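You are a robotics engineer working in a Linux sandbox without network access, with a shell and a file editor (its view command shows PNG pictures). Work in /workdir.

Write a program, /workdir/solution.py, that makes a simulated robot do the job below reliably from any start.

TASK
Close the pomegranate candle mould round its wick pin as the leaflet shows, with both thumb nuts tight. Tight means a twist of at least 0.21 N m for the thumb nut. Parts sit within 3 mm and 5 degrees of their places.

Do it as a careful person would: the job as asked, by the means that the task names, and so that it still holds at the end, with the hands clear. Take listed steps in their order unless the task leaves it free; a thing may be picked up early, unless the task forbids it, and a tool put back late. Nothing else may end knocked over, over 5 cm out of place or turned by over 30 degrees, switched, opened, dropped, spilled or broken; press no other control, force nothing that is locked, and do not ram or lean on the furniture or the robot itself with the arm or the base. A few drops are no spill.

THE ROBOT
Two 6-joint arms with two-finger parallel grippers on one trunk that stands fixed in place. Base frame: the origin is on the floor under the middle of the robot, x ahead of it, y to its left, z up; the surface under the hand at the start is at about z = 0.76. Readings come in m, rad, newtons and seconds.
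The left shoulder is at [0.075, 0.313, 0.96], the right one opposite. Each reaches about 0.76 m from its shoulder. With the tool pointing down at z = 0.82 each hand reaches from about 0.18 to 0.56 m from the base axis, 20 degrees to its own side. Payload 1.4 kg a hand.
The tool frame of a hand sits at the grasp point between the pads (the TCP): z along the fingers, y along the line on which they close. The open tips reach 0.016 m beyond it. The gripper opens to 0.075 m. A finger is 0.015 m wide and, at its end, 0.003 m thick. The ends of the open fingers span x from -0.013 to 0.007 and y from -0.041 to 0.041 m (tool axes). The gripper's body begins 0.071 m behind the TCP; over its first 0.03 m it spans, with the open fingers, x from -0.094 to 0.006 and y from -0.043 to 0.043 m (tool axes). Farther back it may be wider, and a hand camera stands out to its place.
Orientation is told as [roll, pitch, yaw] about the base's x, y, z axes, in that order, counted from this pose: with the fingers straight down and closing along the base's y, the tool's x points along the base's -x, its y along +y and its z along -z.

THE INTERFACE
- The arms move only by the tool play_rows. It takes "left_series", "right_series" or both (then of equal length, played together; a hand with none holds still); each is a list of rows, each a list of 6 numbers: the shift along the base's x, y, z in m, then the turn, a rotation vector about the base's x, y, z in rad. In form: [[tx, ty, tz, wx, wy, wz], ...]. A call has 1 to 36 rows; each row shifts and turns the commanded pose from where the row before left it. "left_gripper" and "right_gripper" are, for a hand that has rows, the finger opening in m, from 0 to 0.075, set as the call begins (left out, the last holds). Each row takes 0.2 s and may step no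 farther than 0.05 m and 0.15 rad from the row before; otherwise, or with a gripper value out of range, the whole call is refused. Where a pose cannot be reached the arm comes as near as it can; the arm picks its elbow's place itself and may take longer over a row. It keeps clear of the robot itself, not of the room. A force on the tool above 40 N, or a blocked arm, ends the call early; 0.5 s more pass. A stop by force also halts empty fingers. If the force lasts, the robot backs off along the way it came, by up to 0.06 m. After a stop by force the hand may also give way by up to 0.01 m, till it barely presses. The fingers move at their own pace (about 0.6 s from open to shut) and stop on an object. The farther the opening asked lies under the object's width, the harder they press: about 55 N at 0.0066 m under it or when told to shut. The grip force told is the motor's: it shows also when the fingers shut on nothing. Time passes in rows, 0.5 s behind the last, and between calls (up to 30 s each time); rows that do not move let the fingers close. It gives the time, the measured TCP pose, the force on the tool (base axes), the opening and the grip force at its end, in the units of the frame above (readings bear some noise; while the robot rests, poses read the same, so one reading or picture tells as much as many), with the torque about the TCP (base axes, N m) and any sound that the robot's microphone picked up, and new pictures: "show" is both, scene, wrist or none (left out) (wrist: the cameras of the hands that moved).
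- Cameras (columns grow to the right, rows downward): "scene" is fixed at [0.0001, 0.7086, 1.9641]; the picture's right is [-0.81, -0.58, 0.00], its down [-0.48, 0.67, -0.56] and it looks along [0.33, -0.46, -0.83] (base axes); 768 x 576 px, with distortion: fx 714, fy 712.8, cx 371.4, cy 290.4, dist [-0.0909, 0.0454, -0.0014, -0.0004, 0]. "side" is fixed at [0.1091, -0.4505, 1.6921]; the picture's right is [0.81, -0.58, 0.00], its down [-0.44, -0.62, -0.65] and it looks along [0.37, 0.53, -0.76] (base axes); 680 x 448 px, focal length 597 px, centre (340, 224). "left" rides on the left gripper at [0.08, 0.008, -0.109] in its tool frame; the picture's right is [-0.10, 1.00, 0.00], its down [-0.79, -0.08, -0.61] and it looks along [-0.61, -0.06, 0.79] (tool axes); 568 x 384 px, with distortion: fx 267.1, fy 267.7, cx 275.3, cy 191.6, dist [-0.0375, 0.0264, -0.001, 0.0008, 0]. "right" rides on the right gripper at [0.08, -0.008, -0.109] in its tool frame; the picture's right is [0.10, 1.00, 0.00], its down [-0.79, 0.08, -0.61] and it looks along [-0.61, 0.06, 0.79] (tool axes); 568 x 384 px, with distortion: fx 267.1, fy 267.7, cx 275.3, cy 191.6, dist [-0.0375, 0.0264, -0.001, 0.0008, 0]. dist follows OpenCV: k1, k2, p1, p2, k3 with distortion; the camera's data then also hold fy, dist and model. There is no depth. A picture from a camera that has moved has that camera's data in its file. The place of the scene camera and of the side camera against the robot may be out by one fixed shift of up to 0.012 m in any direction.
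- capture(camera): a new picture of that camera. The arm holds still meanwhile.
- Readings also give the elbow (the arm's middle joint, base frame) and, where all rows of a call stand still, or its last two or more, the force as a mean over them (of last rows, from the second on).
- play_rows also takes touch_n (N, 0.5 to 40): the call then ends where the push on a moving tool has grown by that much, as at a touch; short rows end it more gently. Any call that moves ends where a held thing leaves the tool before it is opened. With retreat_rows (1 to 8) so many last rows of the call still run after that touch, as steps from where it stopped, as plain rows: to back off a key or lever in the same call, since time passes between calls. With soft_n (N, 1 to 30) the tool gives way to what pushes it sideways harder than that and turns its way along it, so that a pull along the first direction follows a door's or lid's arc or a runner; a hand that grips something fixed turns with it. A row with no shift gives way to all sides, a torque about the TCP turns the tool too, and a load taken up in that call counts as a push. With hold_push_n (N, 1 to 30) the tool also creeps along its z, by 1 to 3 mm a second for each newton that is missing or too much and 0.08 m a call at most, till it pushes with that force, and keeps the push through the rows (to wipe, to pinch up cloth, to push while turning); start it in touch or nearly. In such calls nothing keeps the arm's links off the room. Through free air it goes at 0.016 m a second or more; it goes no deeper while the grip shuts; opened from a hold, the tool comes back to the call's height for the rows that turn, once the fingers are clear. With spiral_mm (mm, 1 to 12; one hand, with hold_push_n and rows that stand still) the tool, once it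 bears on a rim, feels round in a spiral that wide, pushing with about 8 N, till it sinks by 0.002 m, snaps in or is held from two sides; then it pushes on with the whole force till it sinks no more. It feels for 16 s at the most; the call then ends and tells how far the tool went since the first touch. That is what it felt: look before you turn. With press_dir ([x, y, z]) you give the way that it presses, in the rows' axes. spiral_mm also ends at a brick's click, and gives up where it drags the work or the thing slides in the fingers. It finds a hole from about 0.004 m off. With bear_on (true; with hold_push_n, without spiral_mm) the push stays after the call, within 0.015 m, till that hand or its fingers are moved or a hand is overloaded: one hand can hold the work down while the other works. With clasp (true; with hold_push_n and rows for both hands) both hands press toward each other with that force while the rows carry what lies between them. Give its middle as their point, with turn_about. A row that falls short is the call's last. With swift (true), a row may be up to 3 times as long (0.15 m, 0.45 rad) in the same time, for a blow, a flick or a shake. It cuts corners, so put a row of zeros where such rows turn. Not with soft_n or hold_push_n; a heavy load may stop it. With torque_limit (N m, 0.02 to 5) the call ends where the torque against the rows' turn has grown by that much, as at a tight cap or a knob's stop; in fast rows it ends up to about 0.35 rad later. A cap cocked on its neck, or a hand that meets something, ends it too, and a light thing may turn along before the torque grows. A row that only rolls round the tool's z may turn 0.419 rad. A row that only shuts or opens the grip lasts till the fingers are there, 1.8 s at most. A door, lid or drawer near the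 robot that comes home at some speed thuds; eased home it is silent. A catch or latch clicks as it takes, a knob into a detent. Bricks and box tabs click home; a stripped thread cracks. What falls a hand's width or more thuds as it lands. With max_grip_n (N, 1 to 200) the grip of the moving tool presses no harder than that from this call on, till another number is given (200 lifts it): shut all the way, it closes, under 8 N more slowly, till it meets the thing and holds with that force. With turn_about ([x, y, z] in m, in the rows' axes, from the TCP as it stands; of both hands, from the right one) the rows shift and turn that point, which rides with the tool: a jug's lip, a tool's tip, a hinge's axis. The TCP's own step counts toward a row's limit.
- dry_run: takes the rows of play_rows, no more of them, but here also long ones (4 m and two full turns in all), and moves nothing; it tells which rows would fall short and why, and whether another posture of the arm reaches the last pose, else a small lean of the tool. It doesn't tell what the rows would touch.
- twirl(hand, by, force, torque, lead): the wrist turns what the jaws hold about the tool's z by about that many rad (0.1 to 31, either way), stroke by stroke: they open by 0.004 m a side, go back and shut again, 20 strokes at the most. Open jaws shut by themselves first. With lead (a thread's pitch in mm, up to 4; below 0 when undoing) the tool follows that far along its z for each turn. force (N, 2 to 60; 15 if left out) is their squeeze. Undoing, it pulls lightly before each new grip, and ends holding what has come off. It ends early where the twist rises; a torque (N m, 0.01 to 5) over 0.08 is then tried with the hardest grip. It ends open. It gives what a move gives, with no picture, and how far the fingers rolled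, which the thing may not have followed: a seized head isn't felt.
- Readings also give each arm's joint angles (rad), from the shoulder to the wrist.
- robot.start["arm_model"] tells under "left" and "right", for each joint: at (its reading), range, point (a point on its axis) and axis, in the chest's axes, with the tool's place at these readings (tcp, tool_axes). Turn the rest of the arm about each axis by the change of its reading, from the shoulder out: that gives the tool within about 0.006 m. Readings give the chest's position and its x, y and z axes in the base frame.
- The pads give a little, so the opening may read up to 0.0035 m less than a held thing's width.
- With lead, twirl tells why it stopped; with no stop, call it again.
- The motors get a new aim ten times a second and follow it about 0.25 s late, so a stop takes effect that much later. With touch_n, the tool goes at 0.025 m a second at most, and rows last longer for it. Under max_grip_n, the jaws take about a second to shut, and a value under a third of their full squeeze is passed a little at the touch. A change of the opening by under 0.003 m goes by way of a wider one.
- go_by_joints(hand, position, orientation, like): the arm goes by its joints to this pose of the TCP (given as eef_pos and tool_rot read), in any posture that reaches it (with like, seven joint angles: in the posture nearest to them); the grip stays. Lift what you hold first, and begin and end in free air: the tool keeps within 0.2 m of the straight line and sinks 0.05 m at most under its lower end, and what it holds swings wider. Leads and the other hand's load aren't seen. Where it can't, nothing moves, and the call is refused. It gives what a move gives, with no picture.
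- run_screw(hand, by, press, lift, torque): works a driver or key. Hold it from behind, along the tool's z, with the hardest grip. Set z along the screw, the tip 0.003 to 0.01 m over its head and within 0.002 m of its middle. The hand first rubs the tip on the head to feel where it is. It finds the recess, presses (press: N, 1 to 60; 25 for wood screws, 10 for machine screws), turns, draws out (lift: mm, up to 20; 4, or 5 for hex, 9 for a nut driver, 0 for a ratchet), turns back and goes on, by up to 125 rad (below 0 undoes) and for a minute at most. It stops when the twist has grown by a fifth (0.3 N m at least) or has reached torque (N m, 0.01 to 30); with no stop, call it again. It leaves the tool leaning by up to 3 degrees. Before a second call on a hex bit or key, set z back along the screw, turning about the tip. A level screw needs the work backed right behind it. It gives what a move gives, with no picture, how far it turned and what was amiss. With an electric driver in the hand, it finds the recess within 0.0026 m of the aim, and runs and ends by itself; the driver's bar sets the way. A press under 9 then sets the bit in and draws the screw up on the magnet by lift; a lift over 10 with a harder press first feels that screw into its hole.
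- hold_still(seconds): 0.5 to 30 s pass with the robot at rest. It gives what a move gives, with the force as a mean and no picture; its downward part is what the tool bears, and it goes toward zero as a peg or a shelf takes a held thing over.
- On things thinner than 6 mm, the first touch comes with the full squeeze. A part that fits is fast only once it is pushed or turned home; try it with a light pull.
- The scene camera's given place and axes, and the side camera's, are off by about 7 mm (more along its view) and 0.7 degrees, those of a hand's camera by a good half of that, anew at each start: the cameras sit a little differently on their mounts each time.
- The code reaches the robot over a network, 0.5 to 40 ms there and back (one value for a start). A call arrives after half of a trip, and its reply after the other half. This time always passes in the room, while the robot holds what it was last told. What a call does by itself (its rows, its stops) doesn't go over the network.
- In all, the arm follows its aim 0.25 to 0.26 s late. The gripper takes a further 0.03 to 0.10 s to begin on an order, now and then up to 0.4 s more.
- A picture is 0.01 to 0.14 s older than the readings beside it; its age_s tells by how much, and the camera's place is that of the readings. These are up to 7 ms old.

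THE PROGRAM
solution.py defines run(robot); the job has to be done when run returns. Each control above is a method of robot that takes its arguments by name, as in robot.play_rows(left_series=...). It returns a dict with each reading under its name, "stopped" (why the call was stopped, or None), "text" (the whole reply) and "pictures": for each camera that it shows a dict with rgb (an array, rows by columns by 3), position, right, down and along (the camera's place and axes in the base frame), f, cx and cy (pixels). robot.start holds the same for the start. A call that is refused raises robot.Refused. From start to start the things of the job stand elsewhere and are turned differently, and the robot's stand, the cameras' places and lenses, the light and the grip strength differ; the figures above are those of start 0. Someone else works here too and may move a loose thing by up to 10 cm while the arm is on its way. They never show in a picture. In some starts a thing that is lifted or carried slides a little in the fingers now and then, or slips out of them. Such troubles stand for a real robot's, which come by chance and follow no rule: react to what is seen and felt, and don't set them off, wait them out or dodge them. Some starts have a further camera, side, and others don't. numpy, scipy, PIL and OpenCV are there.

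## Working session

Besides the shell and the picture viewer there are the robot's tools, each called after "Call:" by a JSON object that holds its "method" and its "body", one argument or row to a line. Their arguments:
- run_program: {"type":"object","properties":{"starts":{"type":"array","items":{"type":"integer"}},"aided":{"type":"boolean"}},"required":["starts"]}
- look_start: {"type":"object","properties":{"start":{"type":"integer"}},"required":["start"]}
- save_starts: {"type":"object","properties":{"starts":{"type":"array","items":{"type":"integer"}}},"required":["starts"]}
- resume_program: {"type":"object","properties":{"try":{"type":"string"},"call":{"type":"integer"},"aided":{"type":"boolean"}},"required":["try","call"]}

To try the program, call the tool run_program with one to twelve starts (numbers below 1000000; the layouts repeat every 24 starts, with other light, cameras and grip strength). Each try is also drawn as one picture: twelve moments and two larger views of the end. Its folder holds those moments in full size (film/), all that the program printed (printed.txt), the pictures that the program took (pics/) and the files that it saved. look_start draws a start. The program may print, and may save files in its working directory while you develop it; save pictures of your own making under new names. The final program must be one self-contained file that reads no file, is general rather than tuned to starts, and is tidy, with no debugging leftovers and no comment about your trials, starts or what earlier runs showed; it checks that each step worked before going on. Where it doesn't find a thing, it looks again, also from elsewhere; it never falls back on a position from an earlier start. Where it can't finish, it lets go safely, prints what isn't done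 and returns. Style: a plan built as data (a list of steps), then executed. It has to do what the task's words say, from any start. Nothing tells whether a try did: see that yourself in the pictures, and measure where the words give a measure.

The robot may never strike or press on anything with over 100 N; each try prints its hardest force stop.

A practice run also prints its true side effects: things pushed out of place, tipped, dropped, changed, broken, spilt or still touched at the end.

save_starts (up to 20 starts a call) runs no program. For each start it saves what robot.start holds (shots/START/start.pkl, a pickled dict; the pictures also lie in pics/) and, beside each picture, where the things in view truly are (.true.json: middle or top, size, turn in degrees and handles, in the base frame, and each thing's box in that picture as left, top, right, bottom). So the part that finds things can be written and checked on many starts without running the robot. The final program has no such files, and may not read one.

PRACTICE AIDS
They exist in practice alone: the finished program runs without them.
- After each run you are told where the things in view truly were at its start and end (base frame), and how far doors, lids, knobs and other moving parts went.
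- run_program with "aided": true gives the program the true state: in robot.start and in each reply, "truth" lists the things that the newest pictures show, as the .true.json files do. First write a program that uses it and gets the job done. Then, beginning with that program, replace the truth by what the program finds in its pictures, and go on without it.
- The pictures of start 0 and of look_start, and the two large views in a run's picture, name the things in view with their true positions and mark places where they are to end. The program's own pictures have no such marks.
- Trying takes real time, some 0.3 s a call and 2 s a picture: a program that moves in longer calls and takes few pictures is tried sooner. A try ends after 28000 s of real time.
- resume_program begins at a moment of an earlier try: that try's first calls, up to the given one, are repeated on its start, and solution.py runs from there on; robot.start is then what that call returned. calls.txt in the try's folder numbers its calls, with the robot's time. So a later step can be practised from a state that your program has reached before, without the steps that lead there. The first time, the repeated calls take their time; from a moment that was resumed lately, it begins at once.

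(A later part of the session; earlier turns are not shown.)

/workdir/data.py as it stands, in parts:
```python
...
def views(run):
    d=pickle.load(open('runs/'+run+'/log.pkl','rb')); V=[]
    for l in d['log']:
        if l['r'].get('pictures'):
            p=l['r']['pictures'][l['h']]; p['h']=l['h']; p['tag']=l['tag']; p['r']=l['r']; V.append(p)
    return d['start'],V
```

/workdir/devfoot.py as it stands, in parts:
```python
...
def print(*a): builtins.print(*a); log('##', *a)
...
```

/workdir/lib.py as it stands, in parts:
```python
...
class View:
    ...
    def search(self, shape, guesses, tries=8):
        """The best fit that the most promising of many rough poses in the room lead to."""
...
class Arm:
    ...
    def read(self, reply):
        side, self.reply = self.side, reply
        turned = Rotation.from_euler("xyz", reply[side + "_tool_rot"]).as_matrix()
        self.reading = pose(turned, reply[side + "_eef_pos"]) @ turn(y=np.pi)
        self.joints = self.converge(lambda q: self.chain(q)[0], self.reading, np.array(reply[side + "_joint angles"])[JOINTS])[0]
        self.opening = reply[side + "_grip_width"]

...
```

```bash
cd /workdir; cat src/00_head.py src/40_arm.py; cat mk.sh build.sh xshort.py
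```

```text
"""Close the pomegranate candle mould round its wick pin and tighten both thumb nuts.

The hands' cameras find each part by laying a model of its edges on their pictures. The same
pictures correct what the soft joints report. Every grasp is chosen so that the part can be set
down as it has to be, if need be by way of a rest on the table.
"""
from collections import Counter, namedtuple
from dataclasses import dataclass, replace
from itertools import product

import cv2
import numpy as np
from numpy.linalg import inv, norm
from scipy.linalg import block_diag
from scipy.spatial.transform import Rotation

MM, DEG = 1e-3, np.pi / 180
TABLE = 0.76


class Setback(Exception):
    """A step did not work out."""


# ---------------------------------------------------------------- the arms

JOINTS = [0, 1, 3, 4, 5, 6]
OPEN = 0.075
CLEAR = TABLE + 0.115  # nothing among the parts stands as high as this
STILL = np.zeros(6)
MARGINS = np.array([0.05, 0.05, 0.52] + [0.05] * 9)  # room that the joints should keep each way; a stretched elbow is unsteady
CRAMPED = 20.0  # the cost of a pose that leaves less
MOST_BEND = 2.35  # of the elbow; beyond it the hand meets the arm's own base
EASE_OUT = (0.45, 0.3, 0.17, 0.08)  # a move that ends slowly ends without overshoot
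SAG = np.array([0, 2, 0.5, 7.5, 4, 0]) * DEG  # how far each joint gives, per metre of the hand's lever
WEIGHT_AT = (-0.03, 0, -0.11)
SIGHT = np.array([-0.4, 0, 0.917])  # from the camera to the middle of what the hand leaves free, in the tool's axes
MOST_ASKEW = 0.28  # of a thing from that line; beyond it the picture ends
# What the readings don't tell: joint offsets, a shift of the arm, the hand's mount, and a rest that changes with the posture.
WANDER = spread(0.7, 0.25)
ARM_SPREAD = np.r_[np.array([1.5, 1.5, 1.5, 3, 2]) * DEG, np.array([6, 6, 15]) * MM, spread(3, (0.5, 0.5, 2)), WANDER]


class Arm:
    """One arm: its kinematics, corrected by what its camera has shown, and its moves.

    The kinematics take any number of poses or of joint readings at once.
    """

    def __init__(self, robot, side):
        self.robot, self.side = robot, side
        model = robot.start["arm_model"][side]
        chest = pose(np.array(robot.start["chest axes"]).T, robot.start["chest position"])
        points = apply(chest, np.array(model["point"])[JOINTS])
        axes = unit(np.array(model["axis"])[JOINTS] @ chest[:3, :3].T)
        self.lines = np.stack([np.c_[axes, np.zeros(6)], np.c_[points, np.ones(6)]], -1)
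        self.twists = [np.vstack([np.c_[cross_matrix(axis), np.cross(point, axis)], np.zeros(4)])
                       for axis, point in zip(axes, points)]
        self.shoulder = points[0]
        self.zero = np.array(model["at"])[JOINTS]
        self.limits = np.array(model["range"])[JOINTS].T + [[0.04, 0.04, 0.1, 0.04, 0.04, 0.04], [-0.04] * 6]
        self.limits[1, 2] = MOST_BEND
        self.home = chest @ pose(Rotation.from_matrix(np.array(model["tool_axes"]).T).as_matrix(), model["tcp"])
        self.errors = np.zeros(len(ARM_SPREAD))
        self.load = self.in_hand = self.as_grasped = self.load_match = None
        self.steady, self.doubtful, self.uses, self.droop = True, False, 0, 0.0
        self.read(robot.start)
        self.aim = self.seen_from = self.joints
        self.lens = inv(self.chain(self.joints)[0]) @ View(robot.start["pictures"][side]).camera

    def nudge(self, step):
        self.errors = self.errors + step

    def chain(self, joints):
        """The tool's pose as the robot reckons it, and how each joint moves it."""
        T, lines = np.broadcast_to(np.eye(4), joints.shape[:-1] + (4, 4)), []
        for angle, axis, twist in zip(np.moveaxis(joints - self.zero, -1, 0)[..., None, None], self.lines, self.twists):
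            lines.append(T[..., :3, :] @ axis)
            T = T @ (np.eye(4) + np.sin(angle) * twist + (1 - np.cos(angle)) * (twist @ twist))
        T = T @ self.home
        axes, points = np.moveaxis(np.stack(lines, -3), -1, 0)
        return T, np.concatenate([np.cross(axes, T[..., None, :3, 3] - points), axes], -1)

    def fingers(self, joints=None, errors=None):
        """Where the fingers truly are at these readings."""
        joints = self.joints if joints is None else joints
        errors = self.errors if errors is None else errors
        T, J = self.chain(joints)
        weight = T[..., :3, :3] @ WEIGHT_AT
        lever = J[..., 2] + J[..., 3] * weight[..., 1:2] - J[..., 4] * weight[..., :1]
        T = self.chain(joints + np.r_[errors[:5], 0] - SAG * lever)[0]
        return shift(*errors[5:8]) @ nudged(T, errors[8:14] + errors[14:])

    def bearing(self, point):
        return heading(np.asarray(point)[..., :2] - self.shoulder[:2])

    def converge(self, place, target, joints):
        for _ in range(14):
            gap = gap_between(place(joints), target)
            if np.abs(gap).max() < 2e-5:
                break
            J = self.chain(joints)[1]
            step = np.linalg.solve(J @ J.swapaxes(-1, -2) + 1e-5 * np.eye(6), J @ gap[..., None])[..., 0]
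            joints = joints + step / np.maximum(2 * np.abs(step).max(-1, keepdims=True), 1)
            joints[..., 2] = np.maximum(joints[..., 2], 0.12)
        return joints, np.abs(gap).max(-1) < 1e-3

    def solve(self, target, near=None):
        """The readings at which the fingers truly have this pose, and each joint's room to its limits (below 0: out of reach)."""
        if near is None:
            near = np.zeros(target.shape[:-2] + (6,)) + (self.zero[0], 0.7, 1.1, 1.2, np.pi / 2, 0)
            near[..., 0] += self.lines[0, 2, 0] * (self.bearing(target[..., :3, 3]) - self.bearing(self.home[:3, 3]))
            near[..., 5] = heading((inv(self.chain(near)[0]) @ target)[..., 0]) * np.sign(self.lines[5, :, 0] @ self.home[:, 2])
        joints, found = self.converge(self.fingers, target, near)
        return joints, np.where(found[..., None], np.concatenate([joints - self.limits[0], self.limits[1] - joints], -1), -1)

    def strain(self, target):
        """How awkward the pose is for the arm; infinite where it is out of reach."""
        room = self.solve(target)[1]
        cost = 0.7 * np.exp((MARGINS - np.maximum(room, 0)) / 0.12).sum(-1) + CRAMPED * (room < MARGINS).any(-1)
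        return np.where(room.min(-1) > 0, cost, np.inf)

    def reach(self, target, near=None):
        joints, room = self.solve(target, near)
        if room.min() < -0.03:
            raise Setback(f"the {self.side} hand can't reach there")
        return joints

    def lacks(self, T):
        """How much higher than at this pose the hand and its load must be to pass over the parts."""
        points, sizes = hand_body(self.opening)
        lowest = (apply(T, points)[:, 2] - sizes).min()
        if self.load:
            lowest = min(lowest, apply(T @ self.in_hand, self.load.shape.hull)[:, 2].min() - self.droop)
        return max(CLEAR - lowest, 0)

    def raised(self, T):
        return shift(z=self.lacks(T)) @ T

    def outlook(self, point, distance, swing=0.0, pitch=0.1):
        """A pose that turns the camera on the point, from as near to the swing and the pitch as the arm can."""
        options, costs = [], []
        for share, more, farther in product((1, 0.6, 0.2), np.arange(-0.6, 0.8, 0.1), (0, 0.05, 0.1, 0.15)):
            T = hand_pose((0, 0, 0), self.bearing(point) + swing * share, pitch + more)
            T = self.raised(shift(*(point - apply(T, CAMERA_AT + (distance + farther) * SIGHT))) @ T)
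            if unit(apply(inv(T), point) - CAMERA_AT) @ SIGHT > np.cos(MOST_ASKEW):
                options.append(T)
                costs.append(max(3 * more, -12 * more) - 3 * share + 100 * farther)
        return options[np.argmin(self.strain(np.array(options)) + costs)]

    def lifted(self, joints):
        """The readings that hold the hand over the parts: straight above as far as the joints allow, then by the shoulder."""
        joints = np.clip(self.solve(self.raised(self.fingers(joints)), joints)[0], *self.limits)
        while self.lacks(self.fingers(joints)) > 2 * MM and joints[1] > self.limits[0, 1]:
            joints[1] -= 0.005
        return joints

    def read(self, reply):
        side, self.reply = self.side, reply
        turned = Rotation.from_euler("xyz", reply[side + "_tool_rot"]).as_matrix()
        self.reading = pose(turned, reply[side + "_eef_pos"]) @ turn(y=np.pi)
        self.joints = self.converge(lambda q: self.chain(q)[0], self.reading, np.array(reply[side + "_joint angles"])[JOINTS])[0]
        self.opening = reply[side + "_grip_width"]

    def play(self, rows, opening=None, **options):
        """Plays the rows, and tells whether they all ran."""
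        if opening is not None:
            options[self.side + "_gripper"] = float(np.clip(opening, 0, OPEN))
        for first in range(0, len(rows), 36):
            options[self.side + "_series"] = np.array(rows[first:first + 36], float).tolist()
            try:
                self.read(self.robot.play_rows(**options))
            except self.robot.Refused as why:
                self.aim = self.joints
                raise Setback(f"a move was refused ({why})") from why
            stopped = self.reply["stopped"]
            if stopped:
                self.aim = self.joints
                self.read(self.robot.hold_still(seconds=0.5))
            if self.load and not self.holds(self.load.shape):
                thing, self.load = self.load, None
                thing.lose(self.fingers()[:3, 3])
                raise Setback(f"the {thing.name} slipped out of the fingers")
            if stopped:
                return False
        return True

    def holds(self, shape):
        return max(shape.width - 5 * MM, shape.width / 4) < self.opening < shape.width + max(3 * MM, shape.width / 6)

    def grip(self, opening):
        self.steady = False
        self.play([STILL] * 2, opening)

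    def settle(self):
        """Waits till the arm has stopped swinging."""
        for _ in range(4):
            if not self.steady:
                before = self.reading
                self.play([STILL])
                self.steady = (abs(gap_between(before, self.reading)) < spread(0.6, 0.25)).all()

    def felt(self, what):
        """The upright part of the force or the torque on the resting hand."""
        self.play([STILL] * 3)
        return self.reply[f"{self.side}_{what}"][2]

    def follow(self, path, pace=0.02, swing=0.1, trim=False, **options):
        """Through a list of joint readings, at no more than the pace (m) and the swing (rad) a row.

        With trim, which is for free air, the rows also make up for what the soft joints lag behind their aim.
        """
        if trim:
            self.settle()
        rows, before, self.steady = [], self.reading if trim else self.chain(self.aim)[0], False
        for joints in path:
            after = self.chain(joints)[0]
            gap = gap_between(before, after)
            count = int(max(norm(gap[:3]) / pace, norm(gap[3:]) / swing, abs(joints[2] - self.aim[2]) / (5 * pace))) + 1
            rows, before, self.aim = rows + [gap / count] * count, after, joints
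        return self.play(rows[:-1] + [share * rows[-1] for share in EASE_OUT], **options)

    def line(self, *targets, **options):
        """Straight from pose to pose."""
        path = [self.aim]
        for target in targets:
            path.append(self.reach(target, path[-1]))
        return self.follow(path[1:], **options)

    def lower(self, target, **options):
        """Down to the pose; tells whether the hand got there without coming to rest on something."""
        return self.line(target, **options) and self.fingers()[2, 3] < target[2, 3] + 6 * MM

    def rise(self, **options):
        self.follow([self.lifted(self.aim)], **options)

    def travel(self, target, **options):
        """Up, over the parts by the joints, and down to the pose."""
        goal = self.reach(target)
        first, last = self.lifted(self.aim), self.lifted(goal)
        way = np.linspace(first, last, int(np.abs(last - first).max() / 0.12) + 2)
        path = [self.lifted(joints) for joints in way] + [goal] if np.abs(goal - self.aim).max() > 0.02 else [goal]
        if not self.follow(path, 0.035, 0.14, **options):
            raise Setback(f"the {self.side} hand was stopped on its way")

    def look(self):
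        """A picture from this hand, with the hand itself marked as hiding what is behind it."""
        self.settle()
        view = View(self.robot.capture(camera=self.side)["pictures"][self.side])
        view.camera = self.fingers() @ self.lens
        view.hidden = view.outline([apply(inv(self.lens), hull) for hull in both_fingers(FINGER, self.opening) + [PALM]], 3)
        return view

    def find_fingers(self):
        """Measures where the camera sits against the fingers, and tells whether it could."""
        view, shape, prior = self.look(), finger_shape(self.opening), stiffness(5, 0.05)
        view.hidden[:] = False
        fits = [view.fit(shape, inv(self.lens) @ shift(*offset), prior, 12) for offset in product((-4 * MM, 0, 4 * MM), repeat=3)]
        fit = view.fit(shape, max(fits, key=lambda fit: fit.match).pose, prior, 3)
        if fit.match > SURE_MATCH:
            self.lens = inv(fit.pose)
        return fit.match > SURE_MATCH
#!/bin/bash
cd /workdir; sh build.sh; cat lib.py devfoot.py $1 > solution.py; python3 -c "import ast;ast.parse(open('solution.py').read())"
#!/bin/bash
cd /workdir; cat src/[0-9]*.py > lib.py

# ---- dev: no tightening
_mp = make_plan
def make_plan(job):
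    return [s for s in _mp(job) if not s.what.startswith(('tighten', 'make sure', 'leave the'))]
```

```bash
cd /workdir; cat src/30_vision.py | head -150; cat devfoot.py
```

```text
# ---------------------------------------------------------------- seeing

Fit = namedtuple("Fit", "pose info match seen")  # pose in the camera, its information, share of edges found, share in view
NO_FIT = Fit(np.eye(4), np.zeros((6, 6)), 0.0, 0.0)
GOOD_MATCH, SURE_MATCH, PIN_SHOWS = 0.42, 0.6, 0.32
PATCH_LEVEL = TABLE + 18 * MM  # about the middle of a part that lies on the table
SWELL = 0.15 * MM  # how much wider or narrower than its shape a part may look


def unscreened(shape, points, eye):
    """Which of the shape's points the things round it leave in sight of the eye."""
    clear = np.ones(len(points), bool)
    for T, ends in shape.screens:
        start = apply(inv(T), eye)
        near, far = np.sort((ends[:, None] - start) / (apply(inv(T), points) - start + 1e-9), 0)
        clear &= near.max(1) > np.minimum(far.min(1), 0.98)
    return clear


def ridge_between(left, middle, right):
    """From 0 to 1: how clearly the middle colours differ from those to both sides in the same way."""
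    contrast = np.sqrt(np.maximum(((middle - left) * (middle - right)).sum(-1), 0))
    return contrast / (contrast + 15)


class View:
    """One picture, with what is needed to lay shapes on it."""

    def __init__(self, picture):
        self.rgb = picture["rgb"]
        self.size = np.array(self.rgb.shape[1::-1])
        self.focal = np.array([picture["f"], picture.get("fy", picture["f"])])
        self.centre = np.array([picture["cx"], picture["cy"]])
        self.dist = np.array(picture.get("dist", np.zeros(5)), float)
        axes = np.array([picture[name] for name in ("right", "down", "along")]).T
        self.camera = pose(Rotation.from_matrix(axes).as_matrix(), picture["position"])
        self.hidden, self.known = np.zeros((2, *self.rgb.shape[:2]), bool)
        smooth = cv2.GaussianBlur(self.rgb.astype(np.float32), (0, 0), 0.7)
        self.smooth = smooth = smooth * 130 / max(np.median(smooth[self.size[1] // 2:]), 30)
        gx, gy = self.slopes = [cv2.Scharr(smooth, -1, dx, 1 - dx) / 32 for dx in (1, 0)]
        grain = np.dstack([(gx * gx - gy * gy).sum(2), 2 * (gx * gy).sum(2)]) / ((gx * gx + gy * gy).sum(2, keepdims=True) + 50)
        self.grains = {0: grain}
        red, green, blue = np.log(smooth + 12).transpose(2, 0, 1)
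        pink, yellow = (tint - np.median(tint) for tint in (red + blue - 2 * green, (red + green) / 2 - blue))
        self.colours = {"pink": pink > 0.16, "yellow": (yellow - pink > 0.25) & (yellow > 0.12)}
        self.drops = self.find_drops(red - green, pink)

    @staticmethod
    def find_drops(redness, pink):
        """Middles of the small spots that are redder than all round them."""
        lift = cv2.morphologyEx(redness, cv2.MORPH_TOPHAT, cv2.getStructuringElement(cv2.MORPH_ELLIPSE, (21, 21)))
        peak = cv2.dilate(lift, np.ones((7, 7), np.uint8))
        count, labels, stats, _ = cv2.connectedComponentsWithStats(np.uint8((lift > 0.6 * peak) & (lift > 0.16) & (pink > 0.12)))
        rows, columns = np.nonzero(labels)
        label, weight = labels[rows, columns], (lift - 0.55 * peak)[rows, columns]
        sums = [np.bincount(label, weight * value, count) for value in (columns, rows, 1)]
        small = (stats[:, 2:4].max(1) < 20) & (sums[2] > 0)
        return np.c_[sums[0], sums[1]][small] / sums[2][small, None]

    def project(self, points):
        x, y = np.moveaxis(np.clip(points[..., :2] / np.maximum(points[..., 2:], 0.01), -3, 3), -1, 0)
        k1, k2, p1, p2, k3 = self.dist
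        r = np.minimum(x * x + y * y, 2)
        gain = 1 + r * (k1 + r * (k2 + r * k3))
        bent = np.stack([x * gain + 2 * p1 * x * y + p2 * (r + 2 * x * x), y * gain + p1 * (r + 2 * y * y) + 2 * p2 * x * y], -1)
        return bent * self.focal + self.centre

    def ray(self, pixel):
        point = np.r_[(pixel - self.centre) / self.focal, 1]
        for _ in range(4):
            point[:2] += (pixel - self.project(point)) / self.focal
        return unit(point)

    def on_level(self, pixel, height):
        """The place in the room at this height that the pixel shows."""
        way = self.camera[:3, :3] @ self.ray(pixel)
        return self.camera[:3, 3] + way * (height - self.camera[2, 3]) / min(way[2], -0.05)

    def outline(self, hulls, margin):
        """A mask of convex bodies that are given in the camera's frame."""
        mask = np.zeros(self.hidden.shape, np.uint8)
        for hull in hulls:
            cv2.fillConvexPoly(mask, cv2.convexHull(np.round(self.project(hull)).astype(np.int32)), 1)
        return cv2.dilate(mask, np.ones((2 * margin + 1,) * 2, np.uint8)) > 0

    def at(self, image, pixels):
        columns, rows = np.moveaxis(np.clip(np.round(pixels).astype(int), 0, self.size - 1), -1, 0)
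        return image[rows, columns]

    def free(self, pixels):
        return ((pixels > 2) & (pixels < self.size - 3)).all(-1) & ~self.at(self.hidden, pixels)

    def shown(self, shape, T, points):
        seen = apply(T, points)
        return self.free(self.project(seen)) & (seen[:, 2] > 0.03) & unscreened(shape, points, inv(T)[:3, 3])

    def motion(self, T, points):
        """How the points' pixels move with a small step of the pose T, and as the shape swells round its z."""
        x, y, z = apply(T, points).T
        lens = np.zeros((len(points), 2, 3))
        lens[:, 0, 0], lens[:, 1, 1], lens[:, 0, 2], lens[:, 1, 2] = 1 / z, 1 / z, -x / z ** 2, -y / z ** 2
        lens = lens * self.focal[:, None] @ T[:3, :3]
        return np.concatenate([lens, np.cross(points[:, None], lens), lens[..., :2] @ points[:, :2, None]], 2)

    def lay(self, shape, T):
        """The shape's edge points at the pose T, their pixels and the edges' normals in the picture."""
        edges = np.vstack(shape.edges(inv(T)[:3, 3] / MM))
        points = edges[:, :3] * MM
        pixels = self.project(apply(T, points))
        along = unit(self.project(apply(T, points + edges[:, 3:] * 1e-4)) - pixels)
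        return points, pixels, np.c_[-along[:, 1], along[:, 0]]

    def edges_near(self, pixels, normals, reach):
        """Along each normal: where the picture has edges that run the right way, and how clear they are."""
        steps = np.arange(-reach - 0.5, reach + 0.6, 0.5)
        probes = np.float32(pixels[:, None] + steps[:, None] * normals[:, None])
        gx, gy = (cv2.remap(slope, probes, None, cv2.INTER_CUBIC, borderMode=cv2.BORDER_REPLICATE) for slope in self.slopes)
        nx, ny = normals.T[:, :, None, None]
        across, along = norm(gx * nx + gy * ny, axis=2), norm(gy * nx - gx * ny, axis=2)
        before, here, after = across[:, :-2], across[:, 1:-1], across[:, 2:]
        fine = np.clip(0.5 * (before - after) / (before - 2 * here + after - 1e-6), -0.5, 0.5)
        clear = np.maximum(here ** 2 - 2 * along[:, 1:-1] ** 2, 0) / (here ** 2 + 25) * ((here > before) & (here >= after))
        return steps[1:-1] + 0.5 * fine, clear * (1 + np.minimum(here, 40) / 40) / 2

    def fit(self, shape, guess, prior, reach):
        """The pose near the guess at which the shape's edges and wax drops lie best on the picture."""
        T, drops = guess, np.reshape(shape.drops, (-1, 3))
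        for width in (reach, max(reach / 2, 2), 2):
            points, pixels, normals = self.lay(shape, T)
            shown, spots = self.shown(shape, T, points), drops[self.shown(shape, T, drops)]
            if shown.sum() < 10:
                return NO_FIT
            places, clear = self.edges_near(pixels[shown], normals[shown], width)
            slope = np.einsum("ni,nij->nj", normals[shown], self.motion(T, points[shown]))
            gaps, spot_slope = self.drops - self.project(apply(T, spots))[:, None], self.motion(T, spots)
            step, drift = np.zeros(7), np.r_[step_between(guess, T), 0]
            held = block_diag(prior, (norm(points[:, :2], axis=1).max() / SWELL) ** 2)
            for blur in np.geomspace(width / 2, max(width / 6, 0.5), 6):
                like = clear * np.exp(-0.5 * ((places - (slope @ step)[:, None]) / blur) ** 2)
                share = like / (like.sum(1, keepdims=True) + 0.15)
                spot_like = np.exp(-0.25 * ((gaps - (spot_slope @ step)[:, None]) ** 2).sum(2) / blur ** 2)
                spot_share = 10 * spot_like / (spot_like.sum(1, keepdims=True) + 0.1)
                info = slope.T * share.sum(1) @ slope + np.einsum("n,nij,nik->jk", spot_share.sum(1), spot_slope, spot_slope)
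                pull = slope.T @ (share * places).sum(1) + np.einsum("nm,nmi,nij->j", spot_share, gaps, spot_slope)
                noise = (2 * blur) ** 2
                step = np.linalg.solve(info / noise + held, pull / noise - held @ drift)
            T = nudged(T, step[:6])
        info = info[:6, :6] - np.outer(info[6, :6], info[6, :6]) / (info[6, 6] + held[6, 6])


# ---- dev instrumentation
import pickle, time, traceback, sys, builtins
np.set_printoptions(precision=1, suppress=True, linewidth=200)
U6 = spread(1, 1)
LOG = open('log.txt', 'w'); N = [0, 0]; T0 = time.time(); ROB = [None]; ITEMS = []; TRUTH = [[]]; TT = [0, 0]
def log(*a): builtins.print(f'[{N[0]}]', *a, file=LOG, flush=True)
def print(*a): builtins.print(*a); log('##', *a)
class Counted:
    def __init__(s, r): s.r = r; s.start = r.start; s.Refused = r.Refused; s.last = r.start
    def __reduce__(s): return (int, ())
    def __getattr__(s, k):
        f = getattr(s.r, k)
        def g(**a):
            N[0] += 1; t = time.time(); r = f(**a); s.last = r; TRUTH[0] = r.get('truth') or (TRUTH[0] if not r.get('pictures') else []); TT[1 if r.get('pictures') else 0] += time.time() - t; N[1] += bool(r.get('pictures'))
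            if r.get('stopped'): log('   STOP', r['stopped'][:140])
            for l in r.get('text', '').split('\n'):
                if any(w in l.lower() for w in ('sound', 'heard', 'short', 'thud', 'crack', 'click')): log('   TEXT', l[:200])
            return r
        return g
def overlay(v, items, s=2):
    im = cv2.resize(v.rgb, None, fx=s, fy=s, interpolation=cv2.INTER_CUBIC)
    for sh, T in items:
        P, u, n = v.lay(sh, T)
        for q in u[v.shown(sh, T, P)]: cv2.circle(im, tuple(((q + .5) * s).astype(int)), 1, (0, 255, 0), -1)
    return im[::-1, ::-1]
LASTV = [None]
def flush_view():
    if LASTV[0]:
        v, n = LASTV[0]; cv2.imwrite(f'o{n:03d}.jpg', overlay(v, ITEMS)[..., ::-1], [1, 80])
    ITEMS.clear()
def wrap(cls, name, before=None, after=None):
    f = getattr(cls, name); static = isinstance(next(c.__dict__[name] for c in cls.__mro__ if name in c.__dict__), staticmethod)
    def g(*a, **k):
        x = before(*a, **k) if before else None
        r = f(*a, **k)
        if after: after(r, x, *a, **k)
        return r
    setattr(cls, name, staticmethod(g) if static else g)
TN = {'clamp plate': 'mould clamp plate', 'pin holder': 'wick pin'}
def terr(thing):
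    tr = [t for t in TRUTH[0] if t['name'] == TN.get(thing.name, thing.name)]
    if not tr or thing.pose is None: return ''
    c = apply(thing.pose, (0, 0, {PLATE: .0425, HOLDER: .0465}.get(thing.shape, thing.shape.hull[:, 2].max() / 2)))
    t = min(tr, key=lambda t: norm(c - t['centre']))
    return f"err{(c - t['centre']) / MM} tilt {tilt(thing.pose) / DEG:.1f}/{t.get('tilt')}"
def a_look(v, x, arm):
    flush_view(); LASTV[0] = (v, N[0]); log(' look', arm.side[0], arm.fingers()[:3, 3] / MM)
    if SAVE: pickle.dump(dict(p=ROB[0].last['pictures'][arm.side], cam=v.camera, hidden=v.hidden, truth=TRUTH[0]), open(f'v{N[0]:03d}.pkl', 'wb'))
SAVE = True
wrap(Arm, 'look', after=a_look)
wrap(Arm, 'find_fingers', after=lambda r, x, arm: log('  fingers', r))
CORR = [None]
def b_corr(b, arm, thing, fit):
    ITEMS.append((JOB[0].screened(thing), fit.pose)); CORR[0] = 1
    return step_between(b.expect(arm, thing)[0], fit.pose) / U6, b.surprise(arm, thing, fit)
wrap(Belief, 'correct', b_corr, lambda r, x, b, arm, thing, fit: log('   ', thing.name[:9], 'm%.2f s%.2f' % (fit.match, fit.seen), x[0], 'sur%.1f' % x[1], terr(thing)))
def a_track(r, x, s, arm, view, thing):
    if not r and thing.pose is not None:
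        sh = s.screened(thing); T = s.belief.expect(arm, thing)[0]; f = view.fit(sh, T, stiffness(3, 3), 6)
        log('    MISS', thing.name[:9], 'm%.2f s%.2f' % (f.match, f.seen), 'sur%.1f' % s.belief.surprise(arm, thing, f) if f.match else '')
wrap(Scene, 'track', after=a_track)
def a_load(r, x, s, arm, view):
    ITEMS.append((arm.load.shape, inv(arm.lens) @ arm.in_hand))
    log('    held m%.2f' % view.fit(arm.load.shape, inv(arm.lens) @ arm.in_hand, stiffness(.3, .3), 2).match, gap_between(arm.as_grasped, arm.in_hand) / U6, 'w%.1f' % (arm.opening / MM), terr(arm.load))
wrap(Scene, 'measure_load', after=a_load)
wrap(Scene, 'recognise', lambda *a: time.time(), lambda r, x, s, v, p, c: log('    rec', c, p[:2] / MM, ' '.join('%s%d:%.2f' % (k[0].name[:3], k[1][0], f.match) for k, f in r.items()), '%.1fs' % (time.time() - x)))
wrap(Scene, 'spot_plate', after=lambda r, x, *a: log('    spot_plate', r))
def state(arm):
    r = arm.reply; h = arm.side
    return f"lag{gap_between(arm.fingers(arm.aim), arm.fingers()) / U6} F{np.array(r[h + '_wrist_force'])} Tz{r[h + '_torque'][2]:.2f} w{arm.opening / MM:.1f} e{arm.joints[2] / DEG:.0f}"
wrap(Arm, 'line', after=lambda r, x, arm, *t, **k: log('  line', 'z%.1f' % (arm.fingers()[2, 3] / MM), 'T' if k.get('trim') else '', state(arm)))
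wrap(Arm, 'felt', after=lambda r, x, arm, w: log('  felt', w, '%.3f' % r, 'z%.1f' % (arm.fingers()[2, 3] / MM)))
wrap(Handler, 'choose_grasp', lambda *a: time.time(), lambda r, x, s, th, d: log(' no grasp') if not r else log(' grasp', th.name, r[0].side, 'lean%.0f' % (180 - tilt(r[1]) / DEG), r[1][:3, 3] / MM, r[2:], '%.1fs' % (time.time() - x)))
wrap(Handler, 'draw_near', lambda s, th: print('   draw near', th.name, th.pose[:3, 3] / MM))
wrap(Handler, 'put_aside', lambda s, arm, *a: print('   put aside', arm.load.name))
wrap(Handler, 'touch_down', after=lambda r, x, s, arm, seat, entry, aside, d: log(' touch', aside / MM, (inv(s.plate.pose @ seat) @ arm.fingers() @ arm.in_hand)[:3, 3] / MM, 'entry %.0f' % (entry / MM)))
wrap(Job, 'choose_stroke', after=lambda r, x, s, n, seat: log(' stroke', r[0].side, len(r[1]), 'lean%.0f' % (180 - tilt(r[1][0]) / DEG)))
wrap(Scene, 'confirm', after=lambda r, x, s, th, *a: log(' confirm', th.name, r, (th.place[:3, 3] / MM, 'tilt%.1f' % (tilt(th.place) / DEG)) if th.place is not None else None))
def a_stands(r, x, s, base, place):
    tr = {t['name']: t for t in TRUTH[0]}
    log(' stands', r, s.pin.pose[:2, 2] / DEG if r else '', terr(s.pin), (np.array(tr['wick pin']['centre']) - tr['lower mould half']['centre'])[:2] / MM if 'wick pin' in tr and 'lower mould half' in tr else '', 'scores', ' '.join('%.2f' % sc[np.mean(SC, 0).argmax()] for sc in SC)); SC.clear()
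SC = []
wrap(Scene, 'pin_lies', after=lambda r, x, s, T: log(' lies', r, PIN.middle(T) / MM, terr(s.pin)))
wrap(View, 'standing_pin', after=lambda r, *a: SC.append(r))
wrap(Scene, 'pin_stands', after=a_stands)
wrap(Arm, 'grip', after=lambda r, x, arm, o: o == 0 and log('  grip w%.1f' % (arm.opening / MM)))
wrap(Job, 'resists_pull', after=lambda r, x, arm: log(' resists', r))
wrap(Job, 'twist', after=lambda r, x, *a: log(' twist', r))
JOB = [None]
wrap(Scene, '__init__', after=lambda r, x, s, robot: JOB.__setitem__(0, s))
_carry = carry_out
def carry_out(job, step):
    log('== STEP', step.what, '%.0fs' % (time.time() - T0))
    pickle.dump((job.arms, job.things, job.belief), open(f's{N[0]:03d}.pkl', 'wb')) if False else None
    return _carry(job, step)
_run = run
def run(robot):
    ROB[0] = Counted(robot); TRUTH[0] = robot.start.get('truth') or []; log('wall', time.strftime('%H:%M:%S'))
    try: _run(ROB[0])
    except Exception: print(traceback.format_exc()[-1500:])
    flush_view(); print(time.strftime('%H:%M:%S'), 'calls', N[0], 'pics', N[1], 'real %.0fs (moves %.0f, pics %.0f)' % (time.time() - T0, *TT))
```

```bash
cd /workdir; ls runs/040_start280 | head -20; grep -n "" runs/040_start280/log.txt | tail -70 | cut -c1-200
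```

```text
calls.txt
film
film.png
log.txt
o001.jpg
o002.jpg
o006.jpg
o009.jpg
o012.jpg
o015.jpg
o018.jpg
o021.jpg
o025.jpg
o028.jpg
o031.jpg
o034.jpg
o037.jpg
o040.jpg
o044.jpg
o047.jpg
367:[397]     MISS thumb nut m0.15 s1.00 sur0.9
368:[400]  look r [454.9  69.6 905.7]
369:[400]     MISS clamp pla m0.00 s0.00 
370:[400]     MISS upper mou m0.15 s0.56 sur1.8
371:[400]     MISS thumb nut m0.07 s1.00 sur1.3
372:[403]  look r [465.1  53.  897.6]
373:[403]     MISS clamp pla m0.00 s0.00 
374:[403]     MISS upper mou m0.11 s0.81 sur3.5
375:[403]     MISS thumb nut m0.10 s1.00 sur1.3
376:[406]  look r [438.9  80.8 899. ]
377:[406]     clamp pla m0.77 s0.20 [ 2.4  1.2  7.7 -0.  -0.  -0.8] sur2.5 err[-13.3   0.9  -0.2] tilt 0.0/0
378:[406]     MISS upper mou m0.12 s0.87 sur3.3
379:[406]     thumb nut m0.67 s1.00 [  4.9 -12.9   1.6  -1.    0.1   0.3] sur6.6 err[-10.9   1.9   6.1] tilt 1.2/0
380:[406]  confirm thumb nut True (array([-46.3,   0.8,  89.8]), 'tilt1.1')
381:[406] ## To start the second thumb nut: the thumb nut didn't stay on its stud.
382:[406]  grasp thumb nut left lean15 [-0.4  2.4 22.2] (0, 0.045) 2.4s
383:[410]  look l [443.4  78.4 935.6]
384:[410]     clamp pla m0.84 s0.84 [-2.4 11.4  2.2 -0.  -2.3 -0.2] sur4.4 err[-0.2  2.3  1. ] tilt 0.0/0
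385:[410]     thumb nut m0.74 s1.00 [-0.5  0.7 -6.7  0.4 -0.3  1.4] sur5.6 err[-1.1  4.2  2.6] tilt 0.6/0
386:[411]   line z910.0 T lag[ 0.3 -1.2  1.2  0.1 -0.2 -0. ] F[-0.5 -0.6  0.4] Tz-0.03 w44.6 e65
387:[413]  look l [455.1  79.1 909.9]
388:[413]     clamp pla m0.87 s0.76 [-0.   0.8 -1.5 -0.3  0.7  0.2] sur2.1 err[-0.5  3.  -1.4] tilt 0.0/0
389:[413]     thumb nut m0.73 s1.00 [-0.1 -0.4 -1.8  1.2 -0.6  1.7] sur2.0 err[-0.7  3.4  1.5] tilt 0.9/0
390:[414]   line z887.2 T lag[ 0.9 -0.1 -0.4 -0.   0.2  0.1] F[0.4 0.4 1.2] Tz0.00 w44.6 e68
391:[416]  look l [456.1  79.3 887.2]
392:[416]     clamp pla m0.86 s0.88 [-0.1  0.2  0.1 -0.6  0.7  0.1] sur1.8 err[-0.3  2.6 -1.4] tilt 0.0/0
393:[416]     thumb nut m0.70 s1.00 [-0.2 -0.7 -0.9 -0.3 -0.1  3.6] sur0.9 err[-0.4  3.   1.2] tilt 0.8/0
394:[417]   line z874.0 T lag[ 0.4 -0.1 -0.5  0.   0.1 -0.1] F[0.1 0.6 0.4] Tz0.00 w44.6 e71
395:[419]   line z867.4 T lag[-0.1  0.5 -0.   0.2 -0.2  0.2] F[0.6 0.2 0.2] Tz-0.03 w44.6 e72
396:[420]   grip w26.0
397:[421]   line z880.9  lag[ -2.7   4.  -11.5   1.5   1.    0.3] F[ -4.6   0.4 -18.6] Tz-0.01 w26.1 e69
398:[424]  look l [452.2  85.8 892.7]
399:[424]     held m0.54 [ 0.3 -0.1  1.5 -0.3 -1.2  0.1] w26.3 err[-0.2  0.3  5.2] tilt 2.7/10
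400:[427]  look l [479.7 141.2 896.3]
401:[427]     held m0.43 [ 0.3 -0.1  1.5 -0.3 -1.2  0.1] w26.4 err[-0.7 -1.2  3.8] tilt 2.8/13
402:[427]     MISS clamp pla m0.06 s1.00 sur2.9
403:[427]     MISS upper mou m0.10 s1.00 sur6.8
404:[430]  look l [428.9  40.6 900.4]
405:[430]     held m0.44 [ 1.   0.1  1.4 -0.3 -1.2  0.1] w26.4 err[-2.9 -2.8  3.7] tilt 4.5/15
406:[430]     MISS clamp pla m0.11 s0.90 sur3.8
407:[430]     MISS upper mou m0.12 s0.91 sur7.6
408:[433]  look l [436.9 125.  897. ]
409:[433]     held m0.45 [ 0.7 -0.1  2.  -0.2 -1.3  0.1] w26.4 err[-1.2  3.   3.8] tilt 6.7/12
410:[433]     MISS clamp pla m0.08 s0.85 sur1.3
411:[433]     MISS upper mou m0.14 s0.82 sur6.0
412:[436]  look l [420.9 -22.2 900. ]
413:[436]     held m0.49 [ 0.9 -0.1  1.4 -0.2 -1.7  0.1] w26.4 err[-3.4 -1.1  5.4] tilt 3.7/14
414:[436]     MISS clamp pla m0.05 s0.45 sur0.2
415:[436]     MISS upper mou m0.06 s0.83 sur1.2
416:[436] ## To start the second thumb nut: the mould isn't where it was.
417:[437]    STOP stopped in row 8 (left hand): the held thing left the tool; the commanded pose is now the measured one
418:[438] ## To start the second thumb nut: the thumb nut slipped out of the fingers.
419:[441]  look l [409.8  29.9 891.7]
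420:[441]     clamp pla m0.75 s0.67 [-0.   0.1  4.7 -2.2  2.3  0. ] sur6.3 err[ 0.8  0.8 -3.8] tilt 0.0/3
421:[441]     spot_plate True
422:[444]  look l [404.7 132.5 918.7]
423:[447]  look l [401.  125.4 919.9]
424:[447]     rec yellow [549.7  91.6] pin0:0.47 thu0:0.00 thu62:0.53 thu90:0.53 thu180:0.00 0.8s
425:[450]  look l [479.7 106.  905.9]
426:[450]     clamp pla m0.59 s0.47 [-2.5  0.1  0.3  0.6 -0.  -0.5] sur2.6 err[ 0.7  1.9 -3.8] tilt 0.0/3
427:[450]     MISS upper mou m0.65 s0.99 sur9.4
428:[450]     rec yellow [522.2  86.7] pin0:0.34 thu0:0.71 thu62:0.51 thu90:0.43 thu180:0.36 0.6s
429:[453]  look l [467.5 105.  901.7]
430:[453]     clamp pla m0.42 s0.28 [-1.1  1.   2.   0.2 -0.3  0. ] sur1.7 err[ 0.9  2.4 -3.7] tilt 0.0/3
431:[453]     MISS upper mou m0.59 s0.79 sur11.0
432:[453]     rec yellow [574.4 135.1] pin0:0.37 thu0:0.70 thu62:0.39 thu90:0.44 thu180:0.35 0.6s
433:[453]     thumb nut m0.70 s1.00 [-1.1  0.5  0.   2.3 -0.5  0.1] sur0.7 err[-2.3 -0.6 -1.5] tilt 1.9/3
434:[453] == STEP take the hands away 990s
435:[454] ## The mould is closed and both thumb nuts are tight.
436:[454] ## 03:25:33 calls 454 pics 108 real 996s (moves 822, pics 90)
```

```bash
cd /workdir; grep -n -A22 "put aside" runs/040_start292/log.txt | cut -c1-170 | head -90
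```

```text
84:[89] ##    put aside lower mould half
85-[91]   line z811.1  lag[-0.3  2.9 -1.8  0.5 -0.1  0.3] F[ 1.4 -0.7 -1.7] Tz-0.01 w61.6 e97
86-[92]   line z808.5  lag[-0.2  2.2 -1.4  0.4 -0.2  0.3] F[-1.   1.5 -1.5] Tz-0.04 w61.6 e97
87-[93]   line z806.2  lag[-0.3  2.6 -0.7  0.4 -0.2  0.3] F[ 0.  -0.2 -1.2] Tz0.00 w61.6 e98
88-[94]   line z803.1  lag[-0.6  2.5 -0.8  0.4 -0.2  0.3] F[-0.5  0.2 -0.9] Tz-0.03 w61.6 e98
89-[95]   line z800.4  lag[ 0.3  1.3 -0.4  0.2 -0.2  0.3] F[-1.3 -0.9 -0.3] Tz-0.01 w61.6 e98
90-[96]   line z798.8  lag[ 0.1  0.6  0.9 -0.  -0.2  0.2] F[0.2 0.5 6. ] Tz0.04 w61.3 e98
91-[97]   line z798.3  lag[ 0.1  0.7  3.4  0.  -0.3  0.3] F[-1.5  1.7  8.2] Tz0.02 w61.3 e98
92-[98]   line z797.7  lag[-0.4  0.3  5.8 -0.  -0.2  0.2] F[-2.4  5.2 12.7] Tz0.04 w61.3 e98
93-[99]   line z795.8  lag[-1.4  0.7  6.9 -0.2 -0.  -0.4] F[-0.6  3.2 15. ] Tz-0.09 w60.8 e98
94-[106]  look r [ 256.8 -136.3  921.3]
95-[106]     rec pink [258.9 -53.9] low0:0.86 upp0:0.59 0.8s
96-[109]  look r [257.8 -56.4 891.7]
97-[109]     rec pink [258.3 -60.5] low0:0.87 upp0:0.57 0.7s
98-[109]     lower mou m0.87 s1.00 [-0.  -0.  -0.   0.7 -0.3  0. ] sur0.2 err[4.  1.9 1.7] tilt 0.7/0
99-[109]  grasp lower mould half left lean10 [ 0.  0. 30.] (0, 0.07500000000000001) 0.5s
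100-[113]  look l [265.4 -49.9 857.3]
101-[113]     lower mou m0.86 s1.00 [-6.1 -7.6 -0.3 -1.2  0.7 -0.1] sur2.7 err[ 2.5 -5.6  1.2] tilt 0.2/0
102-[114]   line z830.9 T lag[ 0.9  0.6 -0.3  0.3  0.   0.3] F[1.1 0.5 0.7] Tz-0.01 w74.8 e97
103-[116]  look l [264.3 -58.  830.8]
104-[116]     lower mou m0.85 s1.00 [-1.4  0.2  0.2 -0.4 -0.  -0.2] sur2.9 err[ 2.4 -6.2  1.3] tilt 0.5/0
105-[117]   line z811.5 T lag[-0.8 -0.6  0.2 -0.   0.1  0.1] F[0.1 0.6 1.3] Tz-0.04 w74.8 e99
106-[119]  look l [262.7 -59.7 811.4]
--
220:[239] ##    put aside upper mould half
221-[241]   line z806.0  lag[ 0.5 -1.8 -2.3 -0.7 -0.2 -0.4] F[ 0.2  0.6 -1.2] Tz-0.01 w57.5 e127
222-[242]   line z802.9  lag[ 0.1 -1.6 -2.4 -0.7 -0.2 -0.4] F[ 0.1 -0.3 -1. ] Tz-0.01 w57.5 e127
223-[243]   line z800.1  lag[ 0.6 -1.9 -2.1 -0.7 -0.2 -0.4] F[-0.2 -0.6 -1.4] Tz0.01 w57.5 e127
224-[244]   line z797.1  lag[ 0.1 -2.  -2.1 -0.7 -0.2 -0.4] F[ 0.4  0.  -0.4] Tz-0.03 w57.5 e127
225-[245]   line z793.4  lag[-0.3 -1.1 -2.8 -0.7 -0.2 -0.3] F[-0.8 -1.  -1.4] Tz0.04 w57.5 e128
226-[246]   line z790.9  lag[-0.1 -1.3 -2.4 -0.8 -0.1 -0.3] F[-1.7 -1.9 -0.2] Tz0.01 w57.5 e128
227-[247]   line z787.9  lag[-0.2 -1.7 -2.3 -0.7 -0.2 -0.3] F[-0.1 -0.5 -0.4] Tz0.01 w57.5 e128
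228-[248]   line z786.9  lag[-0.8 -1.2 -0.4 -0.6  0.1 -0.4] F[ 0.9 -1.6  3.9] Tz0.00 w57.5 e128
229-[249]   line z785.7  lag[-1.5 -1.1  1.4 -0.2  0.5 -0.4] F[ 2.1 -5.4 11.3] Tz-0.07 w57.5 e128
230-[250]   line z784.7  lag[-1.7 -1.1  3.4 -0.1  0.7 -0.4] F[ 2.1 -8.1 17.1] Tz-0.08 w57.5 e128
231-[251]   line z783.6  lag[-1.9 -1.4  5.4 -0.3  0.9 -0.3] F[ -0.1 -10.2  26.5] Tz-0.18 w57.5 e128
232-[252]   line z781.1  lag[-3.  -2.5  5.9 -0.4  1.1 -0.4] F[-1.4 -6.9 30.4] Tz-0.24 w57.5 e128
233-[253]    STOP stopped in row 4 (right hand): the force on the tool passed its limit at 41 N (the readings are from after the stop); the commanded pose is 
234-[254]   line z784.9  lag[ 0.1 -0.   0.   0.   0.   0. ] F[-1.1 -5.2 17.7] Tz-0.13 w57.5 e128
235-[260]  look r [ 265.9 -117.5  915.3]
236-[260]     rec pink [273.1 -70. ] low0:0.62 upp0:0.80 1.0s
237-[263]  look r [261.1 -68.3 887.2]
238-[263]     rec pink [269.3 -66.6] low0:0.62 upp0:0.84 0.6s
239-[263]     upper mou m0.84 s1.00 [ 0.   0.  -0.  -0.5 -0.4 -0. ] sur0.2 err[ 2.3 -2.1 -0. ] tilt 0.7/0
240-[263]  grasp upper mould half left lean0 [ 0.  0. 27.] (0, 0.07500000000000001) 0.3s
241-[267]  look l [269.6 -61.9 852.5]
242-[267]     MISS upper mou m0.10 s1.00 sur3.3
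```

```bash
cd /workdir; cat > s1.py <<'E'
import glob,re,numpy as np
# put_aside statistics: last lines before release
rows=[]
for f in sorted(glob.glob('runs/03[3-9]_*/log.txt')+glob.glob('runs/040_*/log.txt')):
    L=open(f).read().split('\n')
    for i,l in enumerate(L):
        if 'put aside' in l:
            seq=[]
            for m in L[i+1:i+30]:
                g=re.match(r'\[\d+\]   line z([\d.]+) +lag\[(.*?)\] F\[(.*?)\]',m)
                if g: seq.append((float(g[1]),float(g[2].split()[2]),float(g[3].split()[2])))
                elif 'STOP' in m: continue
                else: break
            if seq: rows.append((f.split('/')[1],l.split('put aside')[1].strip()[:9],seq))
print(len(rows))
for f,n,s in rows[::2][:70]:
    print(f[:3],f[9:],n,'n',len(s),'lag',' '.join('%.0f'%a[1] for a in s),'| F',' '.join('%.0f'%a[2] for a in s))
print('max F', sorted([max(a[2] for a in s) for f,n,s in rows])[-15:])
E
python3 s1.py
```

```text
31
033 21 wick pin n 7 lag 0 0 -0 -0 2 6 10 | F 0 2 1 0 5 12 20
033 4 lower mou n 6 lag -2 -2 -1 0 4 8 | F -1 -1 -2 0 11 19
035 246 upper mou n 8 lag -2 -2 -1 -2 -2 2 6 7 | F -1 -1 -2 -0 -1 11 26 32
036 252 upper mou n 7 lag -1 -2 -1 -2 1 4 6 | F -1 -2 -1 -1 7 23 29
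036 254 thumb nut n 8 lag -3 -2 -2 -3 -2 2 6 10 | F 1 1 1 0 1 7 11 16
036 260 thumb nut n 7 lag -0 -1 -0 -0 0 4 8 | F 0 0 0 1 0 10 18
036 263 upper mou n 7 lag -2 -0 -1 -1 2 6 7 | F -2 -0 -2 -1 13 26 30
036 263 thumb nut n 8 lag 1 -0 1 0 0 1 5 9 | F -0 -0 1 0 0 4 17 26
038 23 thumb nut n 12 lag -0 -0 -0 -1 -0 -0 -0 -0 1 3 6 8 | F -0 -1 1 -0 1 -0 0 0 4 14 17 22
038 266 thumb nut n 11 lag -1 -2 -2 -3 -2 -3 -2 -1 1 4 7 | F 0 1 -1 -0 1 -0 0 1 3 13 24
038 270 upper mou n 12 lag -1 -1 1 -0 0 -0 0 -1 1 3 5 7 | F -2 -2 -1 -1 -1 -0 -2 -1 2 9 21 27
038 4 upper mou n 11 lag 0 -0 -0 0 -1 -1 -0 1 3 4 7 | F -2 -1 -1 -0 -2 -2 -0 4 10 16 24
040 289 upper mou n 12 lag -2 -2 -2 -2 -2 -1 -1 -2 1 3 5 8 | F -2 -2 -1 -1 -1 -1 -2 -1 8 12 18 25
040 292 lower mou n 9 lag -2 -1 -1 -1 -0 1 3 6 7 | F -2 -2 -1 -1 -0 6 8 13 15
040 294 upper mou n 12 lag -1 -1 -2 -0 -1 -0 -0 -1 0 3 6 6 | F -1 -0 -2 -1 -2 -1 -1 -1 3 14 22 26
040 298 upper mou n 11 lag -1 -1 -2 -1 -1 -1 -1 -0 2 4 6 | F -2 -1 -1 -2 -1 -0 -2 2 7 12 16
max F [23.9, 24.5, 24.8, 26.0, 26.1, 26.1, 26.7, 27.0, 27.4, 27.7, 27.9, 29.4, 30.2, 30.4, 32.0]
```

```bash
cd /workdir; cat > s2.py <<'E'
import glob,re,collections
C=collections.Counter(); bad=[]
for f in sorted(glob.glob('runs/03[3-9]_*/log.txt')+glob.glob('runs/040_*/log.txt')):
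    L=open(f).read().split('\n')
    for i,l in enumerate(L):
        if ' confirm ' in l:
            name=l.split('confirm ')[1][:9]
            # walk back over views
            j=i-1; views=[]; cur=[]
            while j>0 and ('look' in L[j] or re.search(r'(MISS|m[01]\.\d\d s)',L[j])):
                if ' look ' in L[j]: views.append(cur); cur=[]
                else: cur.append(L[j])
                j-=1
            for v in views:
                key=tuple(('-' if 'MISS' in x else '+')+re.search(r'(clamp|lower|upper|thumb)',x)[1] for x in v[::-1] if re.search(r'(clamp|lower|upper|thumb)',x))
                C[name,key]+=1
                if name.startswith('thumb') and '-upper' in key and '+thumb' in key: bad.append((f,l[:8]))
for k,n in sorted(C.items()): print(k,n)
print(bad)
E
python3 s2.py
```

```text
('lower mou', ('+clamp', '+lower')) 92
('thumb nut', ('+clamp', '+upper', '+thumb')) 148
('thumb nut', ('+clamp', '-upper', '+thumb')) 2
('thumb nut', ('+clamp', '-upper', '-thumb')) 3
('thumb nut', ('-clamp', '+upper', '+thumb')) 8
('thumb nut', ('-clamp', '-upper', '+thumb')) 1
('thumb nut', ('-clamp', '-upper', '-thumb')) 6
('upper mou', ('+clamp', '+upper')) 76
[('runs/036_start256/log.txt', '[293]  c'), ('runs/038_start16/log.txt', '[323]  c'), ('runs/040_start280/log.txt', '[406]  c')]
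```

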